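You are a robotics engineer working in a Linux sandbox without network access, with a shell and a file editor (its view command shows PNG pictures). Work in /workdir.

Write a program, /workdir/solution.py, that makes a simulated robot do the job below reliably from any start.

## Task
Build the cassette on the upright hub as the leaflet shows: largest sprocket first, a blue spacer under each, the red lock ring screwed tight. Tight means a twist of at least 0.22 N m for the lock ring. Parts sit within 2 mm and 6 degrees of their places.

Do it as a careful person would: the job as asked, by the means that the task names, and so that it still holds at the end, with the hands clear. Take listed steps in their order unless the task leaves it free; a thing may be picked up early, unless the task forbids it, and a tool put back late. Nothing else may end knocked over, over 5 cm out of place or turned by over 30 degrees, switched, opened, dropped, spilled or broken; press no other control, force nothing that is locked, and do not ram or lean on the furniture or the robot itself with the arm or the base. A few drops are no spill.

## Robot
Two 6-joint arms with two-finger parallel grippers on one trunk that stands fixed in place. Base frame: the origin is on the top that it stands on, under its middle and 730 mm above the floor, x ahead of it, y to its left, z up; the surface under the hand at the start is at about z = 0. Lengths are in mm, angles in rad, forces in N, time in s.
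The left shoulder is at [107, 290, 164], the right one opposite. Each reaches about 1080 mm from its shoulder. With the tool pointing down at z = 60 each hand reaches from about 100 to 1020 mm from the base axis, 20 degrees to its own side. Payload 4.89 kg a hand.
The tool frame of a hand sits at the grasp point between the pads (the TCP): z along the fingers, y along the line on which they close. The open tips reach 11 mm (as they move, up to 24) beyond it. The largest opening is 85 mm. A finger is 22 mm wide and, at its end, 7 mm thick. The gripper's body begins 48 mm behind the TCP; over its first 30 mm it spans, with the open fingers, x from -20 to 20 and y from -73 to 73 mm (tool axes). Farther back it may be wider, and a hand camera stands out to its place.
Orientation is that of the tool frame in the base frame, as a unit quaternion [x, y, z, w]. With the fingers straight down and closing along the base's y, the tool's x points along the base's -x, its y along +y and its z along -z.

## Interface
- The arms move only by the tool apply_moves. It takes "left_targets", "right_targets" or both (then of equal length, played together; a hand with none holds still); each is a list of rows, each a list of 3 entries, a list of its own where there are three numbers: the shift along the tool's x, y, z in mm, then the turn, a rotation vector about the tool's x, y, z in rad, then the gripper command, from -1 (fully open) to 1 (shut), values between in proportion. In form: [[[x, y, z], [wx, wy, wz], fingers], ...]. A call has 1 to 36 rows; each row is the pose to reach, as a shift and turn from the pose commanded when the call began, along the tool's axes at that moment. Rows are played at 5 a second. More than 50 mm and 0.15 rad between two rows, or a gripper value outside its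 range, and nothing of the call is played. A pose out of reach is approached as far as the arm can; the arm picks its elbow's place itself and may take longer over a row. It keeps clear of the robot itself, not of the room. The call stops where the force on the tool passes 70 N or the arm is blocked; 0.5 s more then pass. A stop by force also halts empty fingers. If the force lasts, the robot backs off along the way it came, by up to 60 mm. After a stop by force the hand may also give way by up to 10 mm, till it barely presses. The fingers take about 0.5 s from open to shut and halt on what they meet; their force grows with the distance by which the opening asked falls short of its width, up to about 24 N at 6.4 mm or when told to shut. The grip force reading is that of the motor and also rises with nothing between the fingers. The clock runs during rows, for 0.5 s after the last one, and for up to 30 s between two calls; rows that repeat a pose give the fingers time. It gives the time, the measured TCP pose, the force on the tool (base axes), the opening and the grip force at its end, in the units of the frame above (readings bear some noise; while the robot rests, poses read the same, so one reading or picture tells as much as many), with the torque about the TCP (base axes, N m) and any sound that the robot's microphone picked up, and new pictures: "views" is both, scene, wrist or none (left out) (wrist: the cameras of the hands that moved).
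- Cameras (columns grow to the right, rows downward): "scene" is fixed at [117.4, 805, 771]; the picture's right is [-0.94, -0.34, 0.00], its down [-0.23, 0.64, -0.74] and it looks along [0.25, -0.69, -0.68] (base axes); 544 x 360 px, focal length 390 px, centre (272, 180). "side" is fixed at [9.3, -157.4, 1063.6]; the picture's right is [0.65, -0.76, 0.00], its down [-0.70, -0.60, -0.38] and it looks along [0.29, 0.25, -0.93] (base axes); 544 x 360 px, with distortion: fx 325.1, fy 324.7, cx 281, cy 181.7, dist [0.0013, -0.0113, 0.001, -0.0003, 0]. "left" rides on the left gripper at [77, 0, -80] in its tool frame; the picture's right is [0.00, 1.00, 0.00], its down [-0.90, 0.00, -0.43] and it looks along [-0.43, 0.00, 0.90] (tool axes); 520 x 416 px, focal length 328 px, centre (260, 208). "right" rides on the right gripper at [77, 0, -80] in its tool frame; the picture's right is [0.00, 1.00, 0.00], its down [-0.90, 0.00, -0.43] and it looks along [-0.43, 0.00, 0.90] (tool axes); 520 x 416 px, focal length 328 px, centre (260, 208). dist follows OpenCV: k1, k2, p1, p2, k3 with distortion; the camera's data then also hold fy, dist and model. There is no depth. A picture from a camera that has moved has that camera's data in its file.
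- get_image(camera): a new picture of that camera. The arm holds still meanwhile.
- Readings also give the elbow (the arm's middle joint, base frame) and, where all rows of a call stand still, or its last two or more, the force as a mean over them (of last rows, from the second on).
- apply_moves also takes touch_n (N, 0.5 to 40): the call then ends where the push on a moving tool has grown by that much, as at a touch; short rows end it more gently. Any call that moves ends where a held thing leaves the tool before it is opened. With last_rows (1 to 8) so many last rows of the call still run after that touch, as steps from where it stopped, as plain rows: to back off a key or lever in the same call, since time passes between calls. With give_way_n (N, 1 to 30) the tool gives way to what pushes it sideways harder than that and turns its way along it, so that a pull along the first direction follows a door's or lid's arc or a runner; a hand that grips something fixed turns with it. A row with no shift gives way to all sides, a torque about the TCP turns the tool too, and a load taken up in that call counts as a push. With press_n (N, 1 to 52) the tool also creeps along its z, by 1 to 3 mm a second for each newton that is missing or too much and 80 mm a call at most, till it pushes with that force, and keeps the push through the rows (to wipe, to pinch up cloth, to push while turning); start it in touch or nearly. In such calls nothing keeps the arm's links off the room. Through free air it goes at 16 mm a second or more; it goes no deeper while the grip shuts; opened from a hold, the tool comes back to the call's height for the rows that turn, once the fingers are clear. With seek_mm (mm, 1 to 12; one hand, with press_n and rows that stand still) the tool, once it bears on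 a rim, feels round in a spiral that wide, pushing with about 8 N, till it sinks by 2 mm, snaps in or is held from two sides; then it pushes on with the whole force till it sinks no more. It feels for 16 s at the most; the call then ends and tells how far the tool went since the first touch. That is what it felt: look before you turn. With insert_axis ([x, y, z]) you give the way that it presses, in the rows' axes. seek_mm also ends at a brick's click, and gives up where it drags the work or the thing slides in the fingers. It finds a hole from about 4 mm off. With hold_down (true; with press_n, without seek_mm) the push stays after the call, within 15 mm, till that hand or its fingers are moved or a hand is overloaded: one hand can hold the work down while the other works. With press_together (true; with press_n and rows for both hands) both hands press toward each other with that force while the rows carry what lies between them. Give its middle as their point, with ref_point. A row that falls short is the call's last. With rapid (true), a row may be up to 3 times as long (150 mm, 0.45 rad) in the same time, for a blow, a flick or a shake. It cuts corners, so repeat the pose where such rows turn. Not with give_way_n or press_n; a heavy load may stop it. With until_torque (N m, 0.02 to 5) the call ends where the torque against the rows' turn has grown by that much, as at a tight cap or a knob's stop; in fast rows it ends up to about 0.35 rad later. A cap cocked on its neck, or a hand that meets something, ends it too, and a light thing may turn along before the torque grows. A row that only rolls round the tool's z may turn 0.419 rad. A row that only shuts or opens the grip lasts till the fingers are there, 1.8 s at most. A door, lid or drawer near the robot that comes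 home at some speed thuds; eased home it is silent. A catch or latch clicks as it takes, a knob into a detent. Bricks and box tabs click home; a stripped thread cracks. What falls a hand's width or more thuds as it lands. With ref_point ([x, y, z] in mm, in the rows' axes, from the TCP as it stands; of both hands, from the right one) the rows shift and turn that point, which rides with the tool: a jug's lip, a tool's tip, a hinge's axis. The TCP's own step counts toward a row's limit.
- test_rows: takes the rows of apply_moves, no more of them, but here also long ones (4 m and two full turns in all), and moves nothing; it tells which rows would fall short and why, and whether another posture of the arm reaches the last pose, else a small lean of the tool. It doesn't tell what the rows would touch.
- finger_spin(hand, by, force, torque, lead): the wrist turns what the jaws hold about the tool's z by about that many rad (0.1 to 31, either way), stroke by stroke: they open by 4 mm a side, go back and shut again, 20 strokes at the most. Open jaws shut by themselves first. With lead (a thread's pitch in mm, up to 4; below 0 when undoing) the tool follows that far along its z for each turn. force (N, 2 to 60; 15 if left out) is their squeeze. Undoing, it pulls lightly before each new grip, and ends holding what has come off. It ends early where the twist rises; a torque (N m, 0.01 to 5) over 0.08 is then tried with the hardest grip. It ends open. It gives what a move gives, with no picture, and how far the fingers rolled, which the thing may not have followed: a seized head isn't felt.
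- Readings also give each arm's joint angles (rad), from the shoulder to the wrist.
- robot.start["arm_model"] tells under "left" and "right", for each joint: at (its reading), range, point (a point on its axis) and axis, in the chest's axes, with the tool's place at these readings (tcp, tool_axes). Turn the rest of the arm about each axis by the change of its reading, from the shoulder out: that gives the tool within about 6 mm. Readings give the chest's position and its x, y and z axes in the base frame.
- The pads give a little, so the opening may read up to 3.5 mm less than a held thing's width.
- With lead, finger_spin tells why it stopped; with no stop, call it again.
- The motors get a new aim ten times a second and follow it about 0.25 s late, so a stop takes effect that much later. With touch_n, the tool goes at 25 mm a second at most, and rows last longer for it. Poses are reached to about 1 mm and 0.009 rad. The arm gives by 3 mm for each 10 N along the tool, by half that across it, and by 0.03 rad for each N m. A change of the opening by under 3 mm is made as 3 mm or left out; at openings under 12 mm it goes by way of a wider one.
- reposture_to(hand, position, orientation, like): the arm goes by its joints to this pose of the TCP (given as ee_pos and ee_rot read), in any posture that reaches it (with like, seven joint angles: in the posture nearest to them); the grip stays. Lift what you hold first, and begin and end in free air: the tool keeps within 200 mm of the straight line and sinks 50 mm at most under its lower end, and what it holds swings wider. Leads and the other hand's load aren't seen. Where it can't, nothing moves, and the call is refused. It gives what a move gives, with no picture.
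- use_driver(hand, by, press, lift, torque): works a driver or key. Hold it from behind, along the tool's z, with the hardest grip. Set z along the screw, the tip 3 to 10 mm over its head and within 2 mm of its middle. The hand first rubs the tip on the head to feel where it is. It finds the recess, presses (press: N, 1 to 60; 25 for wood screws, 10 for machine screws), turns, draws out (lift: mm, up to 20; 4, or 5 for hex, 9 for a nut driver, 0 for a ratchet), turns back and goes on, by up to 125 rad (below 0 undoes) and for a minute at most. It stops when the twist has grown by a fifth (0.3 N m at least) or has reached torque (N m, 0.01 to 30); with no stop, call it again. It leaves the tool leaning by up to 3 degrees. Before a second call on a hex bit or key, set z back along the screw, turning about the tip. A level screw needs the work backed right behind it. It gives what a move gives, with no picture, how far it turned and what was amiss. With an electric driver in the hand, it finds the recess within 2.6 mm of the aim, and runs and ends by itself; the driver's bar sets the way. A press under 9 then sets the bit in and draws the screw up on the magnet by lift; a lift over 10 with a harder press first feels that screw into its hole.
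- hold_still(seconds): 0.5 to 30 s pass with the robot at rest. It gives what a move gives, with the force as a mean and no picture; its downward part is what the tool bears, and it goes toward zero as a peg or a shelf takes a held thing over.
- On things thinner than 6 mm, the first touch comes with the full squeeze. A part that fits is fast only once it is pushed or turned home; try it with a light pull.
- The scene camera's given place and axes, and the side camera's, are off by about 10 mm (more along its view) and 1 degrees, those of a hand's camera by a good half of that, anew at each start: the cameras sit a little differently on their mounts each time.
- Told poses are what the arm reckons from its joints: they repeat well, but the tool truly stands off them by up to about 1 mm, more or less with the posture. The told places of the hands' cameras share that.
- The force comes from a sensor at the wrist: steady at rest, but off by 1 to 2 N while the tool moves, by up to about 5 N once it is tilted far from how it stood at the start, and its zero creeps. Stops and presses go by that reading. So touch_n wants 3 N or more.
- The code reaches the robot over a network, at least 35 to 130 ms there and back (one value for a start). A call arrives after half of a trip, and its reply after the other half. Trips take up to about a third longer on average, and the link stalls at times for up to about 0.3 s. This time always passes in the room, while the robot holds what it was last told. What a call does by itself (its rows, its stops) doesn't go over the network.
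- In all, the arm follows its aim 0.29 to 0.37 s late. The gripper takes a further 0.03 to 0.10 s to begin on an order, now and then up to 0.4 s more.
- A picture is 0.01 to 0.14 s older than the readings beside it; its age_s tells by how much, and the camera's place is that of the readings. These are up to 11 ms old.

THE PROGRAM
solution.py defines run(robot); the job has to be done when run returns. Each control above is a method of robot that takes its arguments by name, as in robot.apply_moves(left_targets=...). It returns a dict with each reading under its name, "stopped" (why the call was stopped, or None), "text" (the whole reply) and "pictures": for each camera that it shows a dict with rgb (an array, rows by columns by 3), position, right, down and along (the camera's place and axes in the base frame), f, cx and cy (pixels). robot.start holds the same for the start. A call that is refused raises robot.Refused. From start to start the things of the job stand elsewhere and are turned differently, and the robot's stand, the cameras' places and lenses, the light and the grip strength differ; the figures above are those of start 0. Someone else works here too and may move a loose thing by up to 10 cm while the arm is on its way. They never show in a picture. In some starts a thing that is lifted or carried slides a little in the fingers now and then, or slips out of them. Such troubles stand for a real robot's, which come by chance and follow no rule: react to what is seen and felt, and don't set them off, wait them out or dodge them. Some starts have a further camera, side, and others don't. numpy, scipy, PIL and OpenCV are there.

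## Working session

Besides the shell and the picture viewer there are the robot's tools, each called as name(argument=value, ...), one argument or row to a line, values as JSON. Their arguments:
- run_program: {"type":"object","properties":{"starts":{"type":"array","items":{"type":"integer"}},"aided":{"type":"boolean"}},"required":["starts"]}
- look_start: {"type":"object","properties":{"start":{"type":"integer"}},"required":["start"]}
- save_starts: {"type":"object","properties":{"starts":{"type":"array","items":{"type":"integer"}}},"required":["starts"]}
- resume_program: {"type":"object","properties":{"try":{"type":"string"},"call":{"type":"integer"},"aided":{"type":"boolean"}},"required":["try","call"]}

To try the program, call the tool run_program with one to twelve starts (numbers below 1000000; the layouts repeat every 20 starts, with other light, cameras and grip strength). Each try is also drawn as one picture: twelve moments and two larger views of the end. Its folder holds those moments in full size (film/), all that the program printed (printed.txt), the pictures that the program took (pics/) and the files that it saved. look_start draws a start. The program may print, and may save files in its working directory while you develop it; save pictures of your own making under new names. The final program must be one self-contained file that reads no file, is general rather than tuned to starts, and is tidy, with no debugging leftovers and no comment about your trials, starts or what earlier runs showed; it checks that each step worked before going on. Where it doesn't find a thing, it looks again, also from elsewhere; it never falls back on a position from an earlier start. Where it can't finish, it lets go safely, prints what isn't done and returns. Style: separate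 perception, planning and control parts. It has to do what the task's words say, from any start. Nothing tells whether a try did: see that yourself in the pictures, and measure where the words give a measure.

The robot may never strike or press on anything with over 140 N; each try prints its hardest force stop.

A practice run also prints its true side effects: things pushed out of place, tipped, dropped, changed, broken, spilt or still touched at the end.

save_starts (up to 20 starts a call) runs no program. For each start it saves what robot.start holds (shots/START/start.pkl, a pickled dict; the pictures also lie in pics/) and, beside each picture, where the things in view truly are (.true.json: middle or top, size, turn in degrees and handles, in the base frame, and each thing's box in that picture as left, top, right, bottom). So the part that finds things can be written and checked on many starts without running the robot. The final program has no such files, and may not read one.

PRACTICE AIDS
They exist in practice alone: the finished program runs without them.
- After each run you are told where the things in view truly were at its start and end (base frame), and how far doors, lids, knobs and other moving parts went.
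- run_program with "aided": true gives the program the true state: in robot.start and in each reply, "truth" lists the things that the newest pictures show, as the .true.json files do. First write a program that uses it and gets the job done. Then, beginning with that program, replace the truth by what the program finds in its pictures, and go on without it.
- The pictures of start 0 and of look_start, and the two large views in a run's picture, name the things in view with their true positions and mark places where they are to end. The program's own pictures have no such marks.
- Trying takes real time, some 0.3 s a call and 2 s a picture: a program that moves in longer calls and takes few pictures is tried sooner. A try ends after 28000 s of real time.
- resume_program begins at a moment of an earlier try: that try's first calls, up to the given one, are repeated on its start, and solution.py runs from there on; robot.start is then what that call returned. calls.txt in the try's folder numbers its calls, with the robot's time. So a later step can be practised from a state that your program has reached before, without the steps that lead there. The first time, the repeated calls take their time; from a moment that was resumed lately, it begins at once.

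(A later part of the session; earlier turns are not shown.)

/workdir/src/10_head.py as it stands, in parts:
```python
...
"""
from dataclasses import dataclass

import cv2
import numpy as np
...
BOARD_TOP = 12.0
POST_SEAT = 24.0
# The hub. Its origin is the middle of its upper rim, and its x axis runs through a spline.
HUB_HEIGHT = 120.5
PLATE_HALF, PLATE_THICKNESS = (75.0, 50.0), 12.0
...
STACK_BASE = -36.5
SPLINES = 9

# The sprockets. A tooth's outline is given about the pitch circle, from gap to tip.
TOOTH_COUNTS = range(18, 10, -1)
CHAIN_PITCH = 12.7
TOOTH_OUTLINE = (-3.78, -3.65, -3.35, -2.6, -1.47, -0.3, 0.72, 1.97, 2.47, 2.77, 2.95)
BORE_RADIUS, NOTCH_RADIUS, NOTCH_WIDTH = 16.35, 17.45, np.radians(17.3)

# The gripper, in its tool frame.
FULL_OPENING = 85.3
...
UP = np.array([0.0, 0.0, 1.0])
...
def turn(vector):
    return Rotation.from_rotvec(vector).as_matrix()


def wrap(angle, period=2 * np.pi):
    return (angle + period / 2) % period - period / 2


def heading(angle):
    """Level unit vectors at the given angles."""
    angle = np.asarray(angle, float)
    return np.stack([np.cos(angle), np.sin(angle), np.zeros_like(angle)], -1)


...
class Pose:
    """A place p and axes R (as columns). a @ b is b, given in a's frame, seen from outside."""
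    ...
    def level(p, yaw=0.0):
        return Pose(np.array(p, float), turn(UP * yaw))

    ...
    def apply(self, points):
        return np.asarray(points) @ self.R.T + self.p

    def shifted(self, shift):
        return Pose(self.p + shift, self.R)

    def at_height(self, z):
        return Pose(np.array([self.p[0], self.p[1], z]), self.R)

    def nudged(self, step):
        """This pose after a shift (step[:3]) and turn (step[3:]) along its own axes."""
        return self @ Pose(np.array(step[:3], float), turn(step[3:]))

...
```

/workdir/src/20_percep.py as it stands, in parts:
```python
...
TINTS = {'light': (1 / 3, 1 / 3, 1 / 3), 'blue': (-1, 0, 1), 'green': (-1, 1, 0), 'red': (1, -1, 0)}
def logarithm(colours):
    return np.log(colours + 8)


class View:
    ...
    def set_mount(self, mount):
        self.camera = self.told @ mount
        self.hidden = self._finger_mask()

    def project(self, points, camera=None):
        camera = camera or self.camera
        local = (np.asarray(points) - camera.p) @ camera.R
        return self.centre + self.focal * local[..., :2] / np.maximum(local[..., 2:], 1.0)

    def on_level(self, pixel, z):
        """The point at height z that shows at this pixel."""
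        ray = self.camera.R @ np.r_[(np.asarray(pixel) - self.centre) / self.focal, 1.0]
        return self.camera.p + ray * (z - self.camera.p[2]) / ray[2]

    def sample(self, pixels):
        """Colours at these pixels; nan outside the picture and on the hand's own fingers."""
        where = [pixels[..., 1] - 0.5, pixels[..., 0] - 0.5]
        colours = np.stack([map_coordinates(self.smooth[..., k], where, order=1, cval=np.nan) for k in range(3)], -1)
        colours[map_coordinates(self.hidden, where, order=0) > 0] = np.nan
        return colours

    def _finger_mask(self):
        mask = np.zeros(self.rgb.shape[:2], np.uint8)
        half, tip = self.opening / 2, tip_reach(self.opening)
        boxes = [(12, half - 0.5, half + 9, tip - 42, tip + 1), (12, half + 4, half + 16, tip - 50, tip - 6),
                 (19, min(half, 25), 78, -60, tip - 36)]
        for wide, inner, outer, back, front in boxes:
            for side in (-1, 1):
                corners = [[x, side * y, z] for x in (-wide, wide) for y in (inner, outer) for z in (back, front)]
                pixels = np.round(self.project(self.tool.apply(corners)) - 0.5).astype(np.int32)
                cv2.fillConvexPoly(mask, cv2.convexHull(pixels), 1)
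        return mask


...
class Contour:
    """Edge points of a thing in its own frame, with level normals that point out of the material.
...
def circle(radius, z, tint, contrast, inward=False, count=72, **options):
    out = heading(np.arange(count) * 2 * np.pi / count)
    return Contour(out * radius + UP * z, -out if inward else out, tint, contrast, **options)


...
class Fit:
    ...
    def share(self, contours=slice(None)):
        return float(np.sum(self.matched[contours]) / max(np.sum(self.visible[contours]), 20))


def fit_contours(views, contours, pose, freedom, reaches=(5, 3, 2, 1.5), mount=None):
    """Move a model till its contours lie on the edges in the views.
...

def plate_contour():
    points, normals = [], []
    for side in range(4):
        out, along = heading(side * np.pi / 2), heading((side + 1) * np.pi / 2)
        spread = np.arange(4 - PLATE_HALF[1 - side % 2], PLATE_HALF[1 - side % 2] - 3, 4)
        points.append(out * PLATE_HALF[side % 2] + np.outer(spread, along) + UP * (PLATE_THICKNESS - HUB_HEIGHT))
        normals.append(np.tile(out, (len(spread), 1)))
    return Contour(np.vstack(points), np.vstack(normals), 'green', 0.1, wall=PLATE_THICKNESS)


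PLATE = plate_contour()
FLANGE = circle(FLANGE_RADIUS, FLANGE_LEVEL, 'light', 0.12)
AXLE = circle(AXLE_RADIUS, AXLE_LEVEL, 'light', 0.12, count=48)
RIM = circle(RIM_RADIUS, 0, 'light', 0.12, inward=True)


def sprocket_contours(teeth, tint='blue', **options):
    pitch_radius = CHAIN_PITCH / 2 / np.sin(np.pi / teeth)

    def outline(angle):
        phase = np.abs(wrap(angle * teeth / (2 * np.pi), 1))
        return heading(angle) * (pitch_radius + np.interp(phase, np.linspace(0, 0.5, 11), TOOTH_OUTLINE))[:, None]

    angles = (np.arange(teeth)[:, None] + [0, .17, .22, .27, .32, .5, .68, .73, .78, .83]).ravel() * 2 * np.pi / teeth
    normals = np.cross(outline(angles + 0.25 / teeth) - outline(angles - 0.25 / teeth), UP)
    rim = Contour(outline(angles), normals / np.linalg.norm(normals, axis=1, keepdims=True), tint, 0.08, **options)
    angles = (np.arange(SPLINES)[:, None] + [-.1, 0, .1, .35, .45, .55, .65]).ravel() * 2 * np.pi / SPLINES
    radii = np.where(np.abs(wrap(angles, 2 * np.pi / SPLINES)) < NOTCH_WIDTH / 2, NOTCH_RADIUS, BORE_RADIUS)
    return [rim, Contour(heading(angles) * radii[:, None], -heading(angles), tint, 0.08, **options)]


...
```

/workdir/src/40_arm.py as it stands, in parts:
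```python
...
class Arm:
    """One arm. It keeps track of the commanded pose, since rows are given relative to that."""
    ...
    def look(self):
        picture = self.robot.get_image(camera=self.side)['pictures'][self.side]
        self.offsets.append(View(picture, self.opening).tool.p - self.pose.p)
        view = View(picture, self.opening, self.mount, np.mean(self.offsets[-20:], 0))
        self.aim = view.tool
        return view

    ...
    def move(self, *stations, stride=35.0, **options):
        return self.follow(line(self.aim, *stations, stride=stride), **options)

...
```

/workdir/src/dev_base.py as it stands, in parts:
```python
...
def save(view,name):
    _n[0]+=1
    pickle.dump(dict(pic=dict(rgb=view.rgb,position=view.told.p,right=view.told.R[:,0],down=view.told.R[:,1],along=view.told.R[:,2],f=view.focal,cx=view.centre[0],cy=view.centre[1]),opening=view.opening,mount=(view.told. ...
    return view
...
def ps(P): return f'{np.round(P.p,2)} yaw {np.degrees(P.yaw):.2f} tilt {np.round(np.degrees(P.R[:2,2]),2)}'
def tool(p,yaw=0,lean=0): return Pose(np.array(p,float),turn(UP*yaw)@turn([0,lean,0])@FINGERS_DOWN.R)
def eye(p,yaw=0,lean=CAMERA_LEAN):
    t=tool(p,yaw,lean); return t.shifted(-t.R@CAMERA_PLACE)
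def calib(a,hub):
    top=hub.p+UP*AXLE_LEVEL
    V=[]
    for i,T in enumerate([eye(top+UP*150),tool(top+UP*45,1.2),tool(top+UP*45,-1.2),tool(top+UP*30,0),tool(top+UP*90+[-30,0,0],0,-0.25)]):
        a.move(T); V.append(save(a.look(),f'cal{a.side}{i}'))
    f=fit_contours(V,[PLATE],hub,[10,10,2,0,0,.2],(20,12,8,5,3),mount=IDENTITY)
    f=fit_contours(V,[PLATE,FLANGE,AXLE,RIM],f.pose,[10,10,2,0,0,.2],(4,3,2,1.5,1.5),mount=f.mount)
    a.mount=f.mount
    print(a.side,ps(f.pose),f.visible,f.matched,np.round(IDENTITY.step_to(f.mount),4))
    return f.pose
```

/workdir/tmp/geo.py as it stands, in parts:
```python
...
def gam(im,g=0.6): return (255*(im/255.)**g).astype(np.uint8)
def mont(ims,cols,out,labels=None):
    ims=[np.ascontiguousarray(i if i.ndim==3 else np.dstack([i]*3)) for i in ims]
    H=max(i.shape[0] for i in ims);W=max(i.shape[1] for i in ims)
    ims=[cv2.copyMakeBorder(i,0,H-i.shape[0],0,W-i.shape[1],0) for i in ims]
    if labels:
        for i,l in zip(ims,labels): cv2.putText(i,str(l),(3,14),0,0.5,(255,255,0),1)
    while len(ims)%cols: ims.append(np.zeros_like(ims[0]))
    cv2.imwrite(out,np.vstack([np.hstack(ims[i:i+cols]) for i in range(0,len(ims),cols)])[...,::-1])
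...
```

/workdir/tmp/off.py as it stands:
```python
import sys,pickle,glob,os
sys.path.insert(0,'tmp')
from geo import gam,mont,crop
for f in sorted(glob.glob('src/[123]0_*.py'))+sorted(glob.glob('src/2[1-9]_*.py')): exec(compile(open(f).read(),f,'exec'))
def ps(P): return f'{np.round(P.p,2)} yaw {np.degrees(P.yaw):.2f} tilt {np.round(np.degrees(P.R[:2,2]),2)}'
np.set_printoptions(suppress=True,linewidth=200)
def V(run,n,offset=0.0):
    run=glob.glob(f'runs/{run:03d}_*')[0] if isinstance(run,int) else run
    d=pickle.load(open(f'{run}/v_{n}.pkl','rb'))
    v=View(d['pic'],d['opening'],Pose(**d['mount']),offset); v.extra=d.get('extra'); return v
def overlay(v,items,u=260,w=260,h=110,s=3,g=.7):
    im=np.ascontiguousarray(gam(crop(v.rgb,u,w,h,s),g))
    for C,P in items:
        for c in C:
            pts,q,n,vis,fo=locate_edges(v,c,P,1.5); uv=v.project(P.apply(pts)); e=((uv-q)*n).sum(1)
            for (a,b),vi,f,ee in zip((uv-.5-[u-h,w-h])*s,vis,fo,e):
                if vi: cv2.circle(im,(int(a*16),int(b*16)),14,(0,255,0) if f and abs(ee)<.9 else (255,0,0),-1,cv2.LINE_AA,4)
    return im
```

```bash
cd /workdir; python3 - <<'E'
s=open('src/10_head.py').read()
a=s.index("HUB_HEIGHT = 120.5"); b=s.index("SPLINES = 9")
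s=s[:a]+'''HUB_HEIGHT = 120.8
PLATE_HALF, PLATE_THICKNESS = (75.0, 50.0), 12.0
FLANGE_RADIUS, FLANGE_LEVEL = 29.8, -48.1
AXLE_RADIUS, AXLE_LEVEL = 6.1, 5.6
TIP_RADIUS, TIP_LEVEL = 5.1, 7.1
RIM_RADIUS = 15.35
STACK_BASE = -37.0
'''+s[b:]
open('src/10_head.py','w').write(s)
s=open('src/20_percep.py').read()
s=s.replace("'green', 0.1, wall=PLATE_THICKNESS)","'green', 0.1, far_only=True)")
s=s.replace("RIM = circle(","TIP = circle(TIP_RADIUS, TIP_LEVEL, 'light', 0.12, count=48)\nRIM = circle(")
open('src/20_percep.py','w').write(s)
s=open('src/dev_base.py').read()
s=s.replace("[PLATE,FLANGE,AXLE,RIM]","[PLATE,FLANGE,AXLE,TIP,RIM]")
open('src/dev_base.py','w').write(s)
E
cat > tmp/t.py <<'E'
exec(open('tmp/off.py').read())
ims=[gam(V(10,n).rgb,.8) for n in ('parkright','parkleft','l17above1','r18after')]
mont(ims,2,'tmp/a.png')
H=Pose.level([335,95,133.2],-np.pi/2)
for n in ('l18hover','l18above0','l18after','r18hover','r18above0','r18after','l17hover','l17above0','l17above1'):
    v=V(10,n)
    for C in ([PLATE,AXLE,TIP,RIM],[AXLE,TIP,RIM],[AXLE]):
        g=fit_contours([v],C,H,[5,5,.3,.01,.01,.1] if len(C)==4 else [5,5,0,0,0,0]); print(n,ps(g.pose),g.matched)
E
python3 tmp/t.py
```

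```text
l18hover [335.3   94.81 133.41] yaw -89.87 tilt [ 0.12 -0.03] [66 48 20 38]
l18hover [335.47  94.8  133.2 ] yaw -90.00 tilt [0. 0.] [48 20 40]
l18hover [335.44  94.83 133.2 ] yaw -90.00 tilt [0. 0.] [48]
l18above0 [335.46  94.81 133.41] yaw -89.83 tilt [ 0.14 -0.02] [65 48 26 35]
l18above0 [335.65  94.81 133.2 ] yaw -90.00 tilt [0. 0.] [48 25 36]
l18above0 [335.66  94.81 133.2 ] yaw -90.00 tilt [0. 0.] [48]
l18after [335.43  94.87 133.41] yaw -89.86 tilt [ 0.15 -0.03] [66 48 20 49]
l18after [335.6   94.86 133.2 ] yaw -90.00 tilt [0. 0.] [48 20 49]
l18after [335.57  94.86 133.2 ] yaw -90.00 tilt [0. 0.] [48]
r18hover [335.41  94.95 133.44] yaw -90.46 tilt [0.15 0.05] [54 46 20 22]
r18hover [335.6   94.95 133.2 ] yaw -90.00 tilt [0. 0.] [46 19 20]
r18hover [335.57  94.96 133.2 ] yaw -90.00 tilt [0. 0.] [47]
r18above0 [335.48  95.02 133.36] yaw -90.52 tilt [0.18 0.02] [57 48 22 25]
r18above0 [335.63  95.03 133.2 ] yaw -90.00 tilt [0. 0.] [48 22 25]
r18above0 [335.62  95.04 133.2 ] yaw -90.00 tilt [0. 0.] [48]
r18after [335.28  95.09 133.35] yaw -90.55 tilt [0.14 0.03] [55 48 20 55]
r18after [335.41  95.11 133.2 ] yaw -90.00 tilt [0. 0.] [48 20 55]
r18after [335.41  95.09 133.2 ] yaw -90.00 tilt [0. 0.] [48]
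l17hover [335.19  94.95 133.35] yaw -89.83 tilt [ 0.1  -0.04] [55 48 19 37]
l17hover [335.31  94.95 133.2 ] yaw -90.00 tilt [0. 0.] [48 19 36]
l17hover [335.31  94.98 133.2 ] yaw -90.00 tilt [0. 0.] [48]
l17above0 [335.43  94.7  133.49] yaw -89.86 tilt [ 0.07 -0.03] [54 48 27 37]
l17above0 [335.68  94.69 133.2 ] yaw -90.00 tilt [0. 0.] [48 27 32]
l17above0 [335.68  94.71 133.2 ] yaw -90.00 tilt [0. 0.] [48]
l17above1 [335.46  94.78 133.35] yaw -89.85 tilt [ 0.06 -0.02] [54 48 26 26]
l17above1 [335.59  94.78 133.2 ] yaw -90.00 tilt [0. 0.] [48 26 28]
l17above1 [335.55  94.8  133.2 ] yaw -90.00 tilt [0. 0.] [48]
```

View /workdir/tmp/a.png

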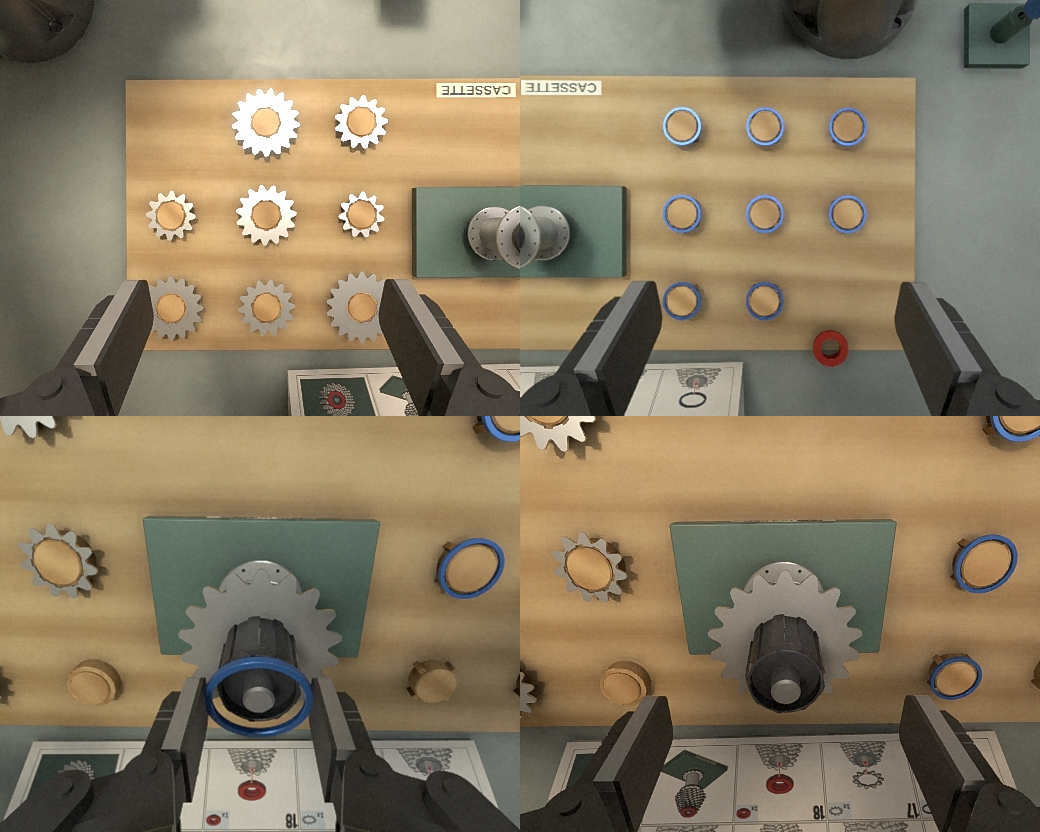

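```bash
cd /workdir; python3 - <<'E'
s=open('src/10_head.py').read()
a=s.index("# The sprockets."); b=s.index("# The gripper")
s=s[:a]+'''# The sprockets. A tooth's outline is given about the pitch circle, from gap to tip.
# A sprocket's x axis runs through a notch of its bore and a gap between its teeth.
CHAIN_PITCH = 12.7
TOOTH_OUTLINE = (-3.78, -3.65, -3.35, -2.6, -1.47, -0.3, 0.72, 1.97, 2.47, 2.77, 2.95)
BORE_RADIUS, NOTCH_RADIUS, NOTCH_WIDTH = 16.35, 17.45, np.radians(17.3)

'''+s[b:]
s+='''
def pitch_radius(teeth):
    return CHAIN_PITCH / 2 / np.sin(np.pi / teeth)


@dataclass(frozen=True)
class Part:
    """A kind of part. Its origin is the middle of its top face; the finger tips go bite below that."""
    name: str
    radius: float
    bore: float
    height: float
    bite: float
    tint: str = None
    teeth: int = 0

    @property
    def width(self):
        return 2 * self.radius


SPACER = Part('spacer', radius=20.5, bore=17.55, height=3.0, bite=4.5, tint='blue')
LOCK_RING = Part('lock ring', radius=20.0, bore=11.0, height=10.5, bite=5.0, tint='red')
SPROCKETS = [Part(f'{n}-tooth sprocket', radius=pitch_radius(n) + 1.9, bore=BORE_RADIUS, height=1.8, bite=3.3, teeth=n)
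             for n in range(18, 10, -1)]
STACK = [part for sprocket in SPROCKETS for part in (SPACER, sprocket)]

'''
open('src/10_head.py','w').write(s)
s=open('src/20_percep.py').read()
s=s[:s.index("def sprocket_contours")]
s=s.replace('''    def _finger_mask(self):
        mask = np.zeros(self.rgb.shape[:2], np.uint8)
''','''    def hide(self, corners):
        """Leave out of the picture what lies behind the convex body with these corners."""
        pixels = np.round(self.project(corners) - 0.5).astype(np.int32)
        cv2.fillConvexPoly(self.hidden, cv2.convexHull(pixels), 1)

    def _hide_fingers(self):
''').replace('''                corners = [[x, side * y, z] for x in (-wide, wide) for y in (inner, outer) for z in (back, front)]
                pixels = np.round(self.project(self.tool.apply(corners)) - 0.5).astype(np.int32)
                cv2.fillConvexPoly(mask, cv2.convexHull(pixels), 1)
        return mask
''','''                self.hide(self.tool.apply(list(product((-wide, wide), (side * inner, side * outer), (back, front)))))
''').replace("        self.hidden = self._finger_mask()\n","        self.hidden = np.zeros(self.rgb.shape[:2], np.uint8)\n        self._hide_fingers()\n")
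s+='''def sprocket_contours(teeth):
    def outline(angle):
        phase = np.abs(wrap(angle * teeth / (2 * np.pi), 1))
        radii = pitch_radius(teeth) + np.interp(phase, np.linspace(0, 0.5, 11), TOOTH_OUTLINE)
        return heading(angle) * radii[:, None]

    angles = (np.arange(teeth)[:, None] + [0, .17, .22, .27, .32, .5, .68, .73, .78, .83]).ravel() * 2 * np.pi / teeth
    normals = np.cross(outline(angles + 0.25 / teeth) - outline(angles - 0.25 / teeth), UP)
    rim = Contour(outline(angles), normals / np.linalg.norm(normals, axis=1, keepdims=True), None, 0.08, far_only=True)
    angles = (np.arange(SPLINES)[:, None] + [-.1, 0, .1, .35, .45, .55, .65]).ravel() * 2 * np.pi / SPLINES
    radii = np.where(np.abs(wrap(angles, 2 * np.pi / SPLINES)) < NOTCH_WIDTH / 2, NOTCH_RADIUS, BORE_RADIUS)
    return [rim, Contour(heading(angles) * radii[:, None], -heading(angles), None, 0.08, far_only=True)]


def ring_contours(part, wall, rounding):
    return [circle(part.radius, 0, part.tint, 0.15, wall=wall, rounding=rounding),
            circle(part.bore, 0, part.tint, 0.15, inward=True, wall=part.height, rounding=rounding)]


CONTOURS = {SPACER: ring_contours(SPACER, 3.0, 0.55), LOCK_RING: ring_contours(LOCK_RING, 6.0, 0.4),
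            **{part: sprocket_contours(part.teeth) for part in SPROCKETS}}

'''
open('src/20_percep.py','w').write(s)
s=open('src/10_head.py').read()
s=s.replace("from dataclasses import dataclass\n","from dataclasses import dataclass\nfrom itertools import product\n")
open('src/10_head.py','w').write(s)
E
cat > src/21_search.py <<'E'

class Plan:
    """A part of a picture, redrawn as a map of the plane through a pose."""

    def __init__(self, view, plane, half, step=1.0):
        self.plane, self.step = plane, step
        self.places = self.grid(half)
        self.logs = logarithm(view.sample(view.project(plane.apply(self.places))))
        self.seen = ~np.isnan(self.logs[..., 0])

    def grid(self, half):
        line = np.arange(-(half // self.step), half // self.step + 1) * self.step
        return np.stack(np.meshgrid(line, line, [0.0], indexing='ij'), -1)[:, :, 0]

    def tint(self, name):
        return np.nan_to_num(self.logs @ TINTS[name])

    def mean(self, values, weights):
        """The weighted mean of the values around each place; nan where too little is in sight."""
        weights = weights[::-1, ::-1] / np.abs(weights).sum()
        cover = fftconvolve(self.seen.astype(float), np.abs(weights), 'same')
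        return fftconvolve(values, weights, 'same') / np.maximum(cover, 0.6) * np.where(cover > 0.6, 1, np.nan)

    def peaks(self, score, least, count):
        """Indices of the highest separate peaks."""
        score = np.nan_to_num(score, nan=-1)
        found = np.argwhere((score == maximum_filter(score, int(30 / self.step))) & (score > least))
        return sorted(map(tuple, found), key=lambda index: -score[index])[:count]

    def pose(self, index, yaw=0.0):
        return self.plane @ Pose.level(self.places[index], yaw)


def ring_guesses(plan, part):
    """Where a ring of the part's colour stands out from what lies around it."""
    distance = np.linalg.norm(plan.grid(part.radius + 9), axis=-1)
    tint = plan.tint(part.tint)
    score = (plan.mean(tint, 1.0 * ((distance > part.bore - 0.5) & (distance < part.radius + 0.5)))
             - plan.mean(tint, 1.0 * ((distance > part.radius + 3) & (distance < part.radius + 9))))
    return [plan.pose(index) for index in plan.peaks(score, 0.15, 12 if part is SPACER else 4)]


def sprocket_guesses(plan, part):
    """Where the picture ripples round a circle as the part's teeth do."""
    around = plan.grid(part.radius + 2)
    band = 1.0 * (np.abs(np.linalg.norm(around, axis=-1) - pitch_radius(part.teeth) + 0.4) < 2.2)
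    wave = band * np.exp(1j * part.teeth * np.arctan2(around[..., 1], around[..., 0]))
    guesses = []
    for tint in map(plan.tint, ('blue', 'light')):
        ripple = plan.mean(tint, wave)
        spread = np.sqrt(np.abs(plan.mean(tint ** 2, band) - plan.mean(tint, band) ** 2) + 0.03 ** 2)
        for index in plan.peaks(np.abs(ripple) / spread, 0.22, 2):
            guesses += [plan.pose(index, np.angle(sign * ripple[index]) / part.teeth) for sign in (1, -1)]
    return guesses


def tilted(pose, angles, count=8):
    """The pose tipped by each of the angles, in count directions."""
    return [pose.nudged([0, 0, 0, *(angle * axis)]) for angle in angles
            for axis in heading(np.arange(count) * 2 * np.pi / count)]


def fit_part(views, part, guesses, shift, tilt, reaches=(4, 2.5, 1.5)):
    """The best fit from any of the guesses. It stops at the first one that leaves no doubt."""
    best = None
    for guess in guesses:
        fit = fit_contours(views, CONTOURS[part], guess, [*shift, tilt, tilt, 0.1 if part.teeth else 0], reaches)
        if best is None or fit.share() > best.share():
            best = fit
        if best.share() > 0.8:
            break
    return best


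def find_parts(views, part, near):
    """All parts of a kind that two or more of the views show lying low, within a square about near."""
    found = []
    for view in views:
        plan = Plan(view, Pose.level([*view.on_level(view.centre, POST_SEAT)[:2], POST_SEAT]), 320)
        for guess in (sprocket_guesses if part.teeth else ring_guesses)(plan, part):
            if not near(guess.p) or any(np.linalg.norm((guess.p - pose.p)[:2]) < 15 for pose in found):
                continue
            fit = fit_part([view], part, [guess] + tilted(guess, (0.35, 0.8)), (5, 5, 10), 0.4)
            if fit.share() < 0.55:
                continue
            sight = (fit.pose.p - view.camera.p) / (view.camera.p[2] - fit.pose.p[2])
            depths = [fit.pose.shifted(sight * (fit.pose.p[2] - z)) for z in (26, 18, 10, 34, 2)]
            fit = fit_part(views, part, depths, (5, 5, 5), 0.3)
            if fit.share() > 0.55 and fit.matched.sum() > 1.1 * fit.visible.sum() / len(views) and fit.pose.p[2] < 50:
                found.append(fit.pose)
    return found
E
cat > src/dev6.py <<'E'
def run(robot):
    L,R=Arm(robot,'left'),Arm(robot,'right')
    park={L:eye([370,330,380]),R:eye([370,-170,380])}
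    for a in (L,R): a.move(a.aim.at_height(max(330,a.aim.p[2])),park[a])
    R.move(eye([370,50,400])); v=save(R.look(),'hub'); 
    t=[t for t in robot.start['truth'] if 'eighteen' in t['name']] if 0 else None
    H=find_hub(v); print(ps(H))
    hub={}
    for a in (R,L):
        H=hub[a]=calib(a,H)
        s=1 if a is L else -1
        for i,(dx,dy) in enumerate([(20,90),(50,340),(20,245)]):
            a.move(a.aim.at_height(max(250,a.aim.p[2])),eye([H.p[0]+dx,H.p[1]+s*dy,380])); save(a.look(),f'sur{a.side}{i}')
    print(robot.test_rows(right_targets=[[[0,0,20],[0,0,0],-1]]))
    print(robot.test_rows(right_targets=[[[0,0,20],[0,0,0],-1],[[300,-100,250],[0,0,0],-1]]))
E
cat >> src/21_search.py <<'E'


def find_hub(view):
    """The hub's pose, but for half a turn, from the outline of its green plate. None if it doesn't show."""
    top = BOARD_TOP + PLATE_THICKNESS
    plan = Plan(view, Pose.level([*view.on_level(view.centre, top)[:2], top]), 320, 2.5)
    tint, guesses = plan.tint('green'), []
    for yaw in np.arange(0, np.pi, np.pi / 24):
        beyond = np.max(np.abs(plan.grid(105) @ turn(UP * yaw))[..., :2] - PLATE_HALF, -1)
        score = plan.mean(tint, 1.0 * (np.abs(beyond + 6) < 6)) - plan.mean(tint, 1.0 * (np.abs(beyond - 6) < 6))
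        guesses += [(score[index], plan.pose(index, yaw)) for index in plan.peaks(score, 0.08, 1)]
    for _, guess in sorted(guesses, key=lambda item: -item[0])[:4]:
        fit = fit_contours([view], [PLATE], guess.at_height(BOARD_TOP + HUB_HEIGHT), [10, 10, 4, 0, 0, 0.2], (8, 5, 3, 2))
        if fit.share() > 0.6:
            return fit.pose
    return None
E
cat > tmp/t.py <<'E'
exec(open('tmp/off.py').read())
import time
for n in ('calright0','calleft0','parkright','parkleft','l17hover','r18hover'):
    t=time.time(); h=find_hub(V(10,n)); print(n,h and ps(h),time.time()-t)
E
python3 tmp/t.py; cat src/10_head.py src/20_percep.py src/21_search.py src/40_arm.py src/dev_base.py src/dev6.py > solution.py
```

```text
calright0 [337.85  97.64 128.21] yaw 90.12 tilt [0. 0.] 0.33864617347717285
calleft0 [337.85  93.74 131.38] yaw 89.73 tilt [0. 0.] 0.34210729598999023
parkright [336.87  62.83 129.57] yaw 90.32 tilt [0. 0.] 0.3287498950958252
parkleft [336.9  124.94 133.72] yaw 89.62 tilt [0. 0.] 0.3482375144958496
l17hover [334.92  95.06 133.27] yaw 90.17 tilt [0. 0.] 0.332477331161499
r18hover [334.87  94.83 133.6 ] yaw 89.55 tilt [0. 0.] 0.35454416275024414
```

```bash
cd /workdir; python3 - <<'E'
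s=open('src/20_percep.py').read()
a=s.index("def plate_contour"); b=s.index("FLANGE = ")
s=s[:a]+'''def plate_contour(axis):
    """The two sides of the plate that face along its x (0) or y (1) axis."""
    spread = np.arange(4 - PLATE_HALF[1 - axis], PLATE_HALF[1 - axis] - 3, 4)
    normals = np.repeat(heading([axis * np.pi / 2, (axis + 2) * np.pi / 2]), len(spread), 0)
    points = normals * PLATE_HALF[axis] + np.cross(UP, normals) * np.tile(spread, 2)[:, None]
    return Contour(points + UP * (PLATE_THICKNESS - HUB_HEIGHT), normals, 'green', 0.1, far_only=True)


PLATE = [plate_contour(0), plate_contour(1)]
'''+s[b:]
open('src/20_percep.py','w').write(s)
s=open('src/21_search.py').read()
s=s.replace("[PLATE], guess","PLATE, guess").replace("if fit.share() > 0.6:\n            return fit.pose","if min(fit.share(0), fit.share(1)) > 0.5:\n            return fit.pose")
open('src/21_search.py','w').write(s)
s=open('src/dev_base.py').read()
s=s.replace("[PLATE],hub","PLATE,hub").replace("[PLATE,FLANGE","[*PLATE,FLANGE")
open('src/dev_base.py','w').write(s)
E
python3 tmp/t.py; cat src/10_head.py src/20_percep.py src/21_search.py src/40_arm.py src/dev_base.py src/dev6.py > solution.py
```

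```text
calright0 [337.85  97.64 128.21] yaw 90.12 tilt [0. 0.] 0.30793046951293945
calleft0 [337.85  93.74 131.38] yaw 89.73 tilt [0. 0.] 0.29499292373657227
parkright None 0.36139535903930664
parkleft None 0.3596317768096924
l17hover None 0.4029238224029541
r18hover None 0.3569350242614746
```

run_program(
  starts=[1,2,4,5,6,7,10,12,13,15,16,18],
  aided=true,
)

```text
start 1: the program ran to its end; ended at 47 s after 38 calls; force stops 0; side effects: none; picture: runs/011_start1/film.png
truly, at the start (base frame, mm): cassette spacer middle [220.0, 235.0, 26.0], turned -90.0 degrees; eighteen tooth sprocket middle [417.0, -40.0, 25.0], turned -90.0 degrees; cassette spacer middle [220.0, 325.0, 26.0], turned -90.0 degrees; seventeen tooth sprocket middle [213.0, -145.0, 25.0], turned -73.0 degrees; cassette spacer middle [220.0, 415.0, 26.0], turned -90.0 degrees; sixteen tooth sprocket middle [417.0, -250.0, 25.0], turned -56.0 degrees; cassette spacer middle [315.0, 235.0, 26.0], turned -90.0 degrees; fifteen tooth sprocket middle [315.0, -145.0, 25.0], turned -39.0 degrees; cassette spacer middle [315.0, 325.0, 26.0], turned -90.0 degrees; fourteen tooth sprocket middle [417.0, -145.0, 25.0], turned -22.0 degrees; cassette spacer middle [315.0, 415.0, 26.0], turned -90.0 degrees; thirteen tooth sprocket middle [213.0, -40.0, 25.0], turned -5.0 degrees; cassette spacer middle [410.0, 235.0, 26.0], turned -90.0 degrees; twelve tooth sprocket middle [315.0, -250.0, 25.0], turned 12.0 degrees; cassette spacer middle [410.0, 325.0, 26.0], turned -90.0 degrees; eleven tooth sprocket middle [315.0, -40.0, 25.0], turned 29.0 degrees
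truly, at the end (base frame, mm): cassette spacer middle [220.0, 235.0, 26.0], turned -90.0 degrees; eighteen tooth sprocket middle [417.0, -40.0, 25.0], turned -90.0 degrees; cassette spacer middle [220.0, 325.0, 26.0], turned -90.0 degrees; seventeen tooth sprocket middle [213.0, -145.0, 25.0], turned -73.0 degrees; cassette spacer middle [220.0, 415.0, 26.0], turned -90.0 degrees; sixteen tooth sprocket middle [417.0, -250.0, 25.0], turned -56.0 degrees; cassette spacer middle [315.0, 235.0, 26.0], turned -90.0 degrees; fifteen tooth sprocket middle [315.0, -145.0, 25.0], turned -39.0 degrees; cassette spacer middle [315.0, 325.0, 26.0], turned -90.0 degrees; fourteen tooth sprocket middle [417.0, -145.0, 25.0], turned -22.0 degrees; cassette spacer middle [315.0, 415.0, 26.0], turned -90.0 degrees; thirteen tooth sprocket middle [213.0, -40.0, 25.0], turned -5.0 degrees; cassette spacer middle [410.0, 235.0, 26.0], turned -90.0 degrees; twelve tooth sprocket middle [315.0, -250.0, 25.0], turned 12.0 degrees; cassette spacer middle [410.0, 325.0, 26.0], turned -90.0 degrees; eleven tooth sprocket middle [315.0, -40.0, 25.0], turned 29.0 degrees
 102.0 mm and 0.0 rad; no clear posture reaches the last pose from here; it does with the tool turned by [-0.332, -0.367, 0.157] rad about the base axes)", 'truth': [{'name': 'cassette spacer', 'centre': [220.0, 235.0, 26.0], 'size': [41.0, 41.0, 3.0], 'yaw': -90.0, 'tilt': 0, 'foot_top_z': [24.0, 27.0]}, {'name': 'eighteen tooth sprocket', 'centre': [417.0, -40.0, 25.0], 'size': [77.0, 77.0, 2.0], 'yaw': -90.0, 'tilt': 0, 'foot_top_z': [24.0, 26.0]}, {'name': 'cassette spacer', 'centre': [220.0, 325.0, 26.0], 'size': [41.0, 41.0, 3.0], 'yaw': -90.0, 'tilt': 0, 'foot_top_z': [24.0, 27.0]}, {'name': 'seventeen tooth sprocket',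 'centre': [213.0, -145.0, 25.0], 'size': [73.0, 73.0, 2.0], 'yaw': -73.0, 'tilt': 0, 'foot_top_z': [24.0, 26.0]}, {'name': 'cassette spacer', 'centre': [220.0, 415.0, 26.0], 'size': [41.0, 41.0, 3.0], 'yaw': -90.0, 'tilt': 0, 'foot_top_z': [24.0, 27.0]}, {'name': 'sixteen tooth sprocket', 'centre': [417.0, -250.0, 25.0], 'size': [69.0, 69.0, 2.0], 'yaw': -56.0, 'tilt': 0, 'foot_top_z': [24.0, 26.0]}, {'name': 'cassette spacer', 'centre': [315.0, 235.0, 26.0], 'size': [41.0, 41.0, 3.0], 'yaw': -90.0, 'tilt': 0, 'foot_top_z': [24.0, 27.0]}, {'name': 'fifteen tooth sprocket', 'centre': [315.0, -145.0, 25.0], 'size': [65.0, 65.0, 2.0], 'yaw': -39.0, 'tilt': 0, 'foot_top_z': [24.0, 26.0]}, {'name': 'cassette spacer', 'centre': [315.0, 325.0, 26.0], 'size': [41.0, 41.0, 3.0], 'yaw': -90.0, 'tilt': 0, 'foot_top_z': [24.0, 27.0]}, {'name': 'fourteen tooth sprocket', 'centre': [417.0, -145.0, 25.0], 'size': [61.0, 61.0, 2.0], 'yaw': -22.0, 'tilt': 0, 'foot_top_z': [24.0, 26.0]}, {'name': 'cassette spacer', 'centre': [315.0, 415.0, 26.0], 'size': [41.0, 41.0, 3.0], 'yaw': -90.0, 'tilt': 0, 'foot_top_z': [24.0, 27.0]}, {'name': 'thirteen tooth sprocket', 'centre': [213.0, -40.0, 25.0], 'size': [57.0, 57.0, 2.0], 'yaw': -5.0, 'tilt': 0, 'foot_top_z': [24.0, 26.0]}, {'name': 'cassette spacer', 'centre': [410.0, 235.0, 26.0], 'size': [41.0, 41.0, 3.0], 'yaw': -90.0, 'tilt': 0, 'foot_top_z': [24.0, 27.0]}, {'name': 'twelve tooth sprocket', 'centre': [315.0, -250.0, 25.0], 'size': [53.0, 53.0, 2.0], 'yaw': 12.0, 'tilt': 0, 'foot_top_z': [24.0, 26.0]}, {'name': 'cassette spacer', 'centre': [410.0, 325.0, 26.0], 'size': [41.0, 41.0, 3.0], 'yaw': -90.0, 'tilt': 0, 'foot_top_z': [24.0, 27.0]}, {'name': 'eleven tooth sprocket', 'centre': [315.0, -40.0, 25.0], 'size': [49.0, 49.0, 2.0], 'yaw':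 29.0, 'tilt': 0, 'foot_top_z': [24.0, 26.0]}], 'pictures': {}}

start 2: the program ran to its end; ended at 47 s after 38 calls; force stops 0; side effects: none; picture: runs/011_start2/film.png
truly, at the start (base frame, mm): cassette spacer middle [270.0, 185.0, 26.0], turned -90.0 degrees; eighteen tooth sprocket middle [467.0, -90.0, 25.0], turned -90.0 degrees; cassette spacer middle [270.0, 275.0, 26.0], turned -90.0 degrees; seventeen tooth sprocket middle [263.0, -195.0, 25.0], turned -73.0 degrees; cassette spacer middle [270.0, 365.0, 26.0], turned -90.0 degrees; sixteen tooth sprocket middle [467.0, -300.0, 25.0], turned -56.0 degrees; cassette spacer middle [365.0, 185.0, 26.0], turned -90.0 degrees; fifteen tooth sprocket middle [365.0, -195.0, 25.0], turned -39.0 degrees; cassette spacer middle [365.0, 275.0, 26.0], turned -90.0 degrees; fourteen tooth sprocket middle [467.0, -195.0, 25.0], turned -22.0 degrees; cassette spacer middle [365.0, 365.0, 26.0], turned -90.0 degrees; thirteen tooth sprocket middle [263.0, -90.0, 25.0], turned -5.0 degrees; cassette spacer middle [460.0, 185.0, 26.0], turned -90.0 degrees; twelve tooth sprocket middle [365.0, -300.0, 25.0], turned 12.0 degrees; cassette spacer middle [460.0, 275.0, 26.0], turned -90.0 degrees; eleven tooth sprocket middle [365.0, -90.0, 25.0], turned 29.0 degrees
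truly, at the end (base frame, mm): cassette spacer middle [270.0, 185.0, 26.0], turned -90.0 degrees; eighteen tooth sprocket middle [467.0, -90.0, 25.0], turned -90.0 degrees; cassette spacer middle [270.0, 275.0, 26.0], turned -90.0 degrees; seventeen tooth sprocket middle [263.0, -195.0, 25.0], turned -73.0 degrees; cassette spacer middle [270.0, 365.0, 26.0], turned -90.0 degrees; sixteen tooth sprocket middle [467.0, -300.0, 25.0], turned -56.0 degrees; cassette spacer middle [365.0, 185.0, 26.0], turned -90.0 degrees; fifteen tooth sprocket middle [365.0, -195.0, 25.0], turned -39.0 degrees; cassette spacer middle [365.0, 275.0, 26.0], turned -90.0 degrees; fourteen tooth sprocket middle [467.0, -195.0, 25.0], turned -22.0 degrees; cassette spacer middle [365.0, 365.0, 26.0], turned -90.0 degrees; thirteen tooth sprocket middle [263.0, -90.0, 25.0], turned -5.0 degrees; cassette spacer middle [460.0, 185.0, 26.0], turned -90.0 degrees; twelve tooth sprocket middle [365.0, -300.0, 25.0], turned 12.0 degrees; cassette spacer middle [460.0, 275.0, 26.0], turned -90.0 degrees; eleven tooth sprocket middle [365.0, -90.0, 25.0], turned 29.0 degrees
nd would fall short': "row 2 (row 2: the arm would meet the robot's body; short by 84.0 mm and 0.0 rad; no clear posture reaches the last pose from here)", 'truth': [{'name': 'cassette spacer', 'centre': [270.0, 185.0, 26.0], 'size': [41.0, 41.0, 3.0], 'yaw': -90.0, 'tilt': 0, 'foot_top_z': [24.0, 27.0]}, {'name': 'eighteen tooth sprocket', 'centre': [467.0, -90.0, 25.0], 'size': [77.0, 77.0, 2.0], 'yaw': -90.0, 'tilt': 0, 'foot_top_z': [24.0, 26.0]}, {'name': 'cassette spacer', 'centre': [270.0, 275.0, 26.0], 'size': [41.0, 41.0, 3.0], 'yaw': -90.0, 'tilt': 0, 'foot_top_z': [24.0, 27.0]}, {'name': 'seventeen tooth sprocket',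 'centre': [263.0, -195.0, 25.0], 'size': [73.0, 73.0, 2.0], 'yaw': -73.0, 'tilt': 0, 'foot_top_z': [24.0, 26.0]}, {'name': 'cassette spacer', 'centre': [270.0, 365.0, 26.0], 'size': [41.0, 41.0, 3.0], 'yaw': -90.0, 'tilt': 0, 'foot_top_z': [24.0, 27.0]}, {'name': 'sixteen tooth sprocket', 'centre': [467.0, -300.0, 25.0], 'size': [69.0, 69.0, 2.0], 'yaw': -56.0, 'tilt': 0, 'foot_top_z': [24.0, 26.0]}, {'name': 'cassette spacer', 'centre': [365.0, 185.0, 26.0], 'size': [41.0, 41.0, 3.0], 'yaw': -90.0, 'tilt': 0, 'foot_top_z': [24.0, 27.0]}, {'name': 'fifteen tooth sprocket', 'centre': [365.0, -195.0, 25.0], 'size': [65.0, 65.0, 2.0], 'yaw': -39.0, 'tilt': 0, 'foot_top_z': [24.0, 26.0]}, {'name': 'cassette spacer', 'centre': [365.0, 275.0, 26.0], 'size': [41.0, 41.0, 3.0], 'yaw': -90.0, 'tilt': 0, 'foot_top_z': [24.0, 27.0]}, {'name': 'fourteen tooth sprocket', 'centre': [467.0, -195.0, 25.0], 'size': [61.0, 61.0, 2.0], 'yaw': -22.0, 'tilt': 0, 'foot_top_z': [24.0, 26.0]}, {'name': 'cassette spacer', 'centre': [365.0, 365.0, 26.0], 'size': [41.0, 41.0, 3.0], 'yaw': -90.0, 'tilt': 0, 'foot_top_z': [24.0, 27.0]}, {'name': 'thirteen tooth sprocket', 'centre': [263.0, -90.0, 25.0], 'size': [57.0, 57.0, 2.0], 'yaw': -5.0, 'tilt': 0, 'foot_top_z': [24.0, 26.0]}, {'name': 'cassette spacer', 'centre': [460.0, 185.0, 26.0], 'size': [41.0, 41.0, 3.0], 'yaw': -90.0, 'tilt': 0, 'foot_top_z': [24.0, 27.0]}, {'name': 'twelve tooth sprocket', 'centre': [365.0, -300.0, 25.0], 'size': [53.0, 53.0, 2.0], 'yaw': 12.0, 'tilt': 0, 'foot_top_z': [24.0, 26.0]}, {'name': 'cassette spacer', 'centre': [460.0, 275.0, 26.0], 'size': [41.0, 41.0, 3.0], 'yaw': -90.0, 'tilt': 0, 'foot_top_z': [24.0, 27.0]}, {'name': 'eleven tooth sprocket', 'centre': [365.0, -90.0, 25.0], 'size': [49.0, 49.0, 2.0], 'yaw':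 29.0, 'tilt': 0, 'foot_top_z': [24.0, 26.0]}], 'pictures': {}}

start 4: the program ran to its end; ended at 48 s after 38 calls; force stops 0; side effects: none; picture: runs/011_start4/film.png
truly, at the start (base frame, mm): cassette spacer middle [270.0, 235.0, 26.0], turned -90.0 degrees; eighteen tooth sprocket middle [467.0, -40.0, 25.0], turned -90.0 degrees; cassette spacer middle [270.0, 325.0, 26.0], turned -90.0 degrees; seventeen tooth sprocket middle [263.0, -145.0, 25.0], turned -73.0 degrees; cassette spacer middle [270.0, 415.0, 26.0], turned -90.0 degrees; sixteen tooth sprocket middle [467.0, -250.0, 25.0], turned -56.0 degrees; cassette spacer middle [365.0, 235.0, 26.0], turned -90.0 degrees; fifteen tooth sprocket middle [365.0, -145.0, 25.0], turned -39.0 degrees; cassette spacer middle [365.0, 325.0, 26.0], turned -90.0 degrees; fourteen tooth sprocket middle [467.0, -145.0, 25.0], turned -22.0 degrees; cassette spacer middle [365.0, 415.0, 26.0], turned -90.0 degrees; thirteen tooth sprocket middle [263.0, -40.0, 25.0], turned -5.0 degrees; cassette spacer middle [460.0, 235.0, 26.0], turned -90.0 degrees; twelve tooth sprocket middle [365.0, -250.0, 25.0], turned 12.0 degrees; cassette spacer middle [460.0, 325.0, 26.0], turned -90.0 degrees; eleven tooth sprocket middle [365.0, -40.0, 25.0], turned 29.0 degrees
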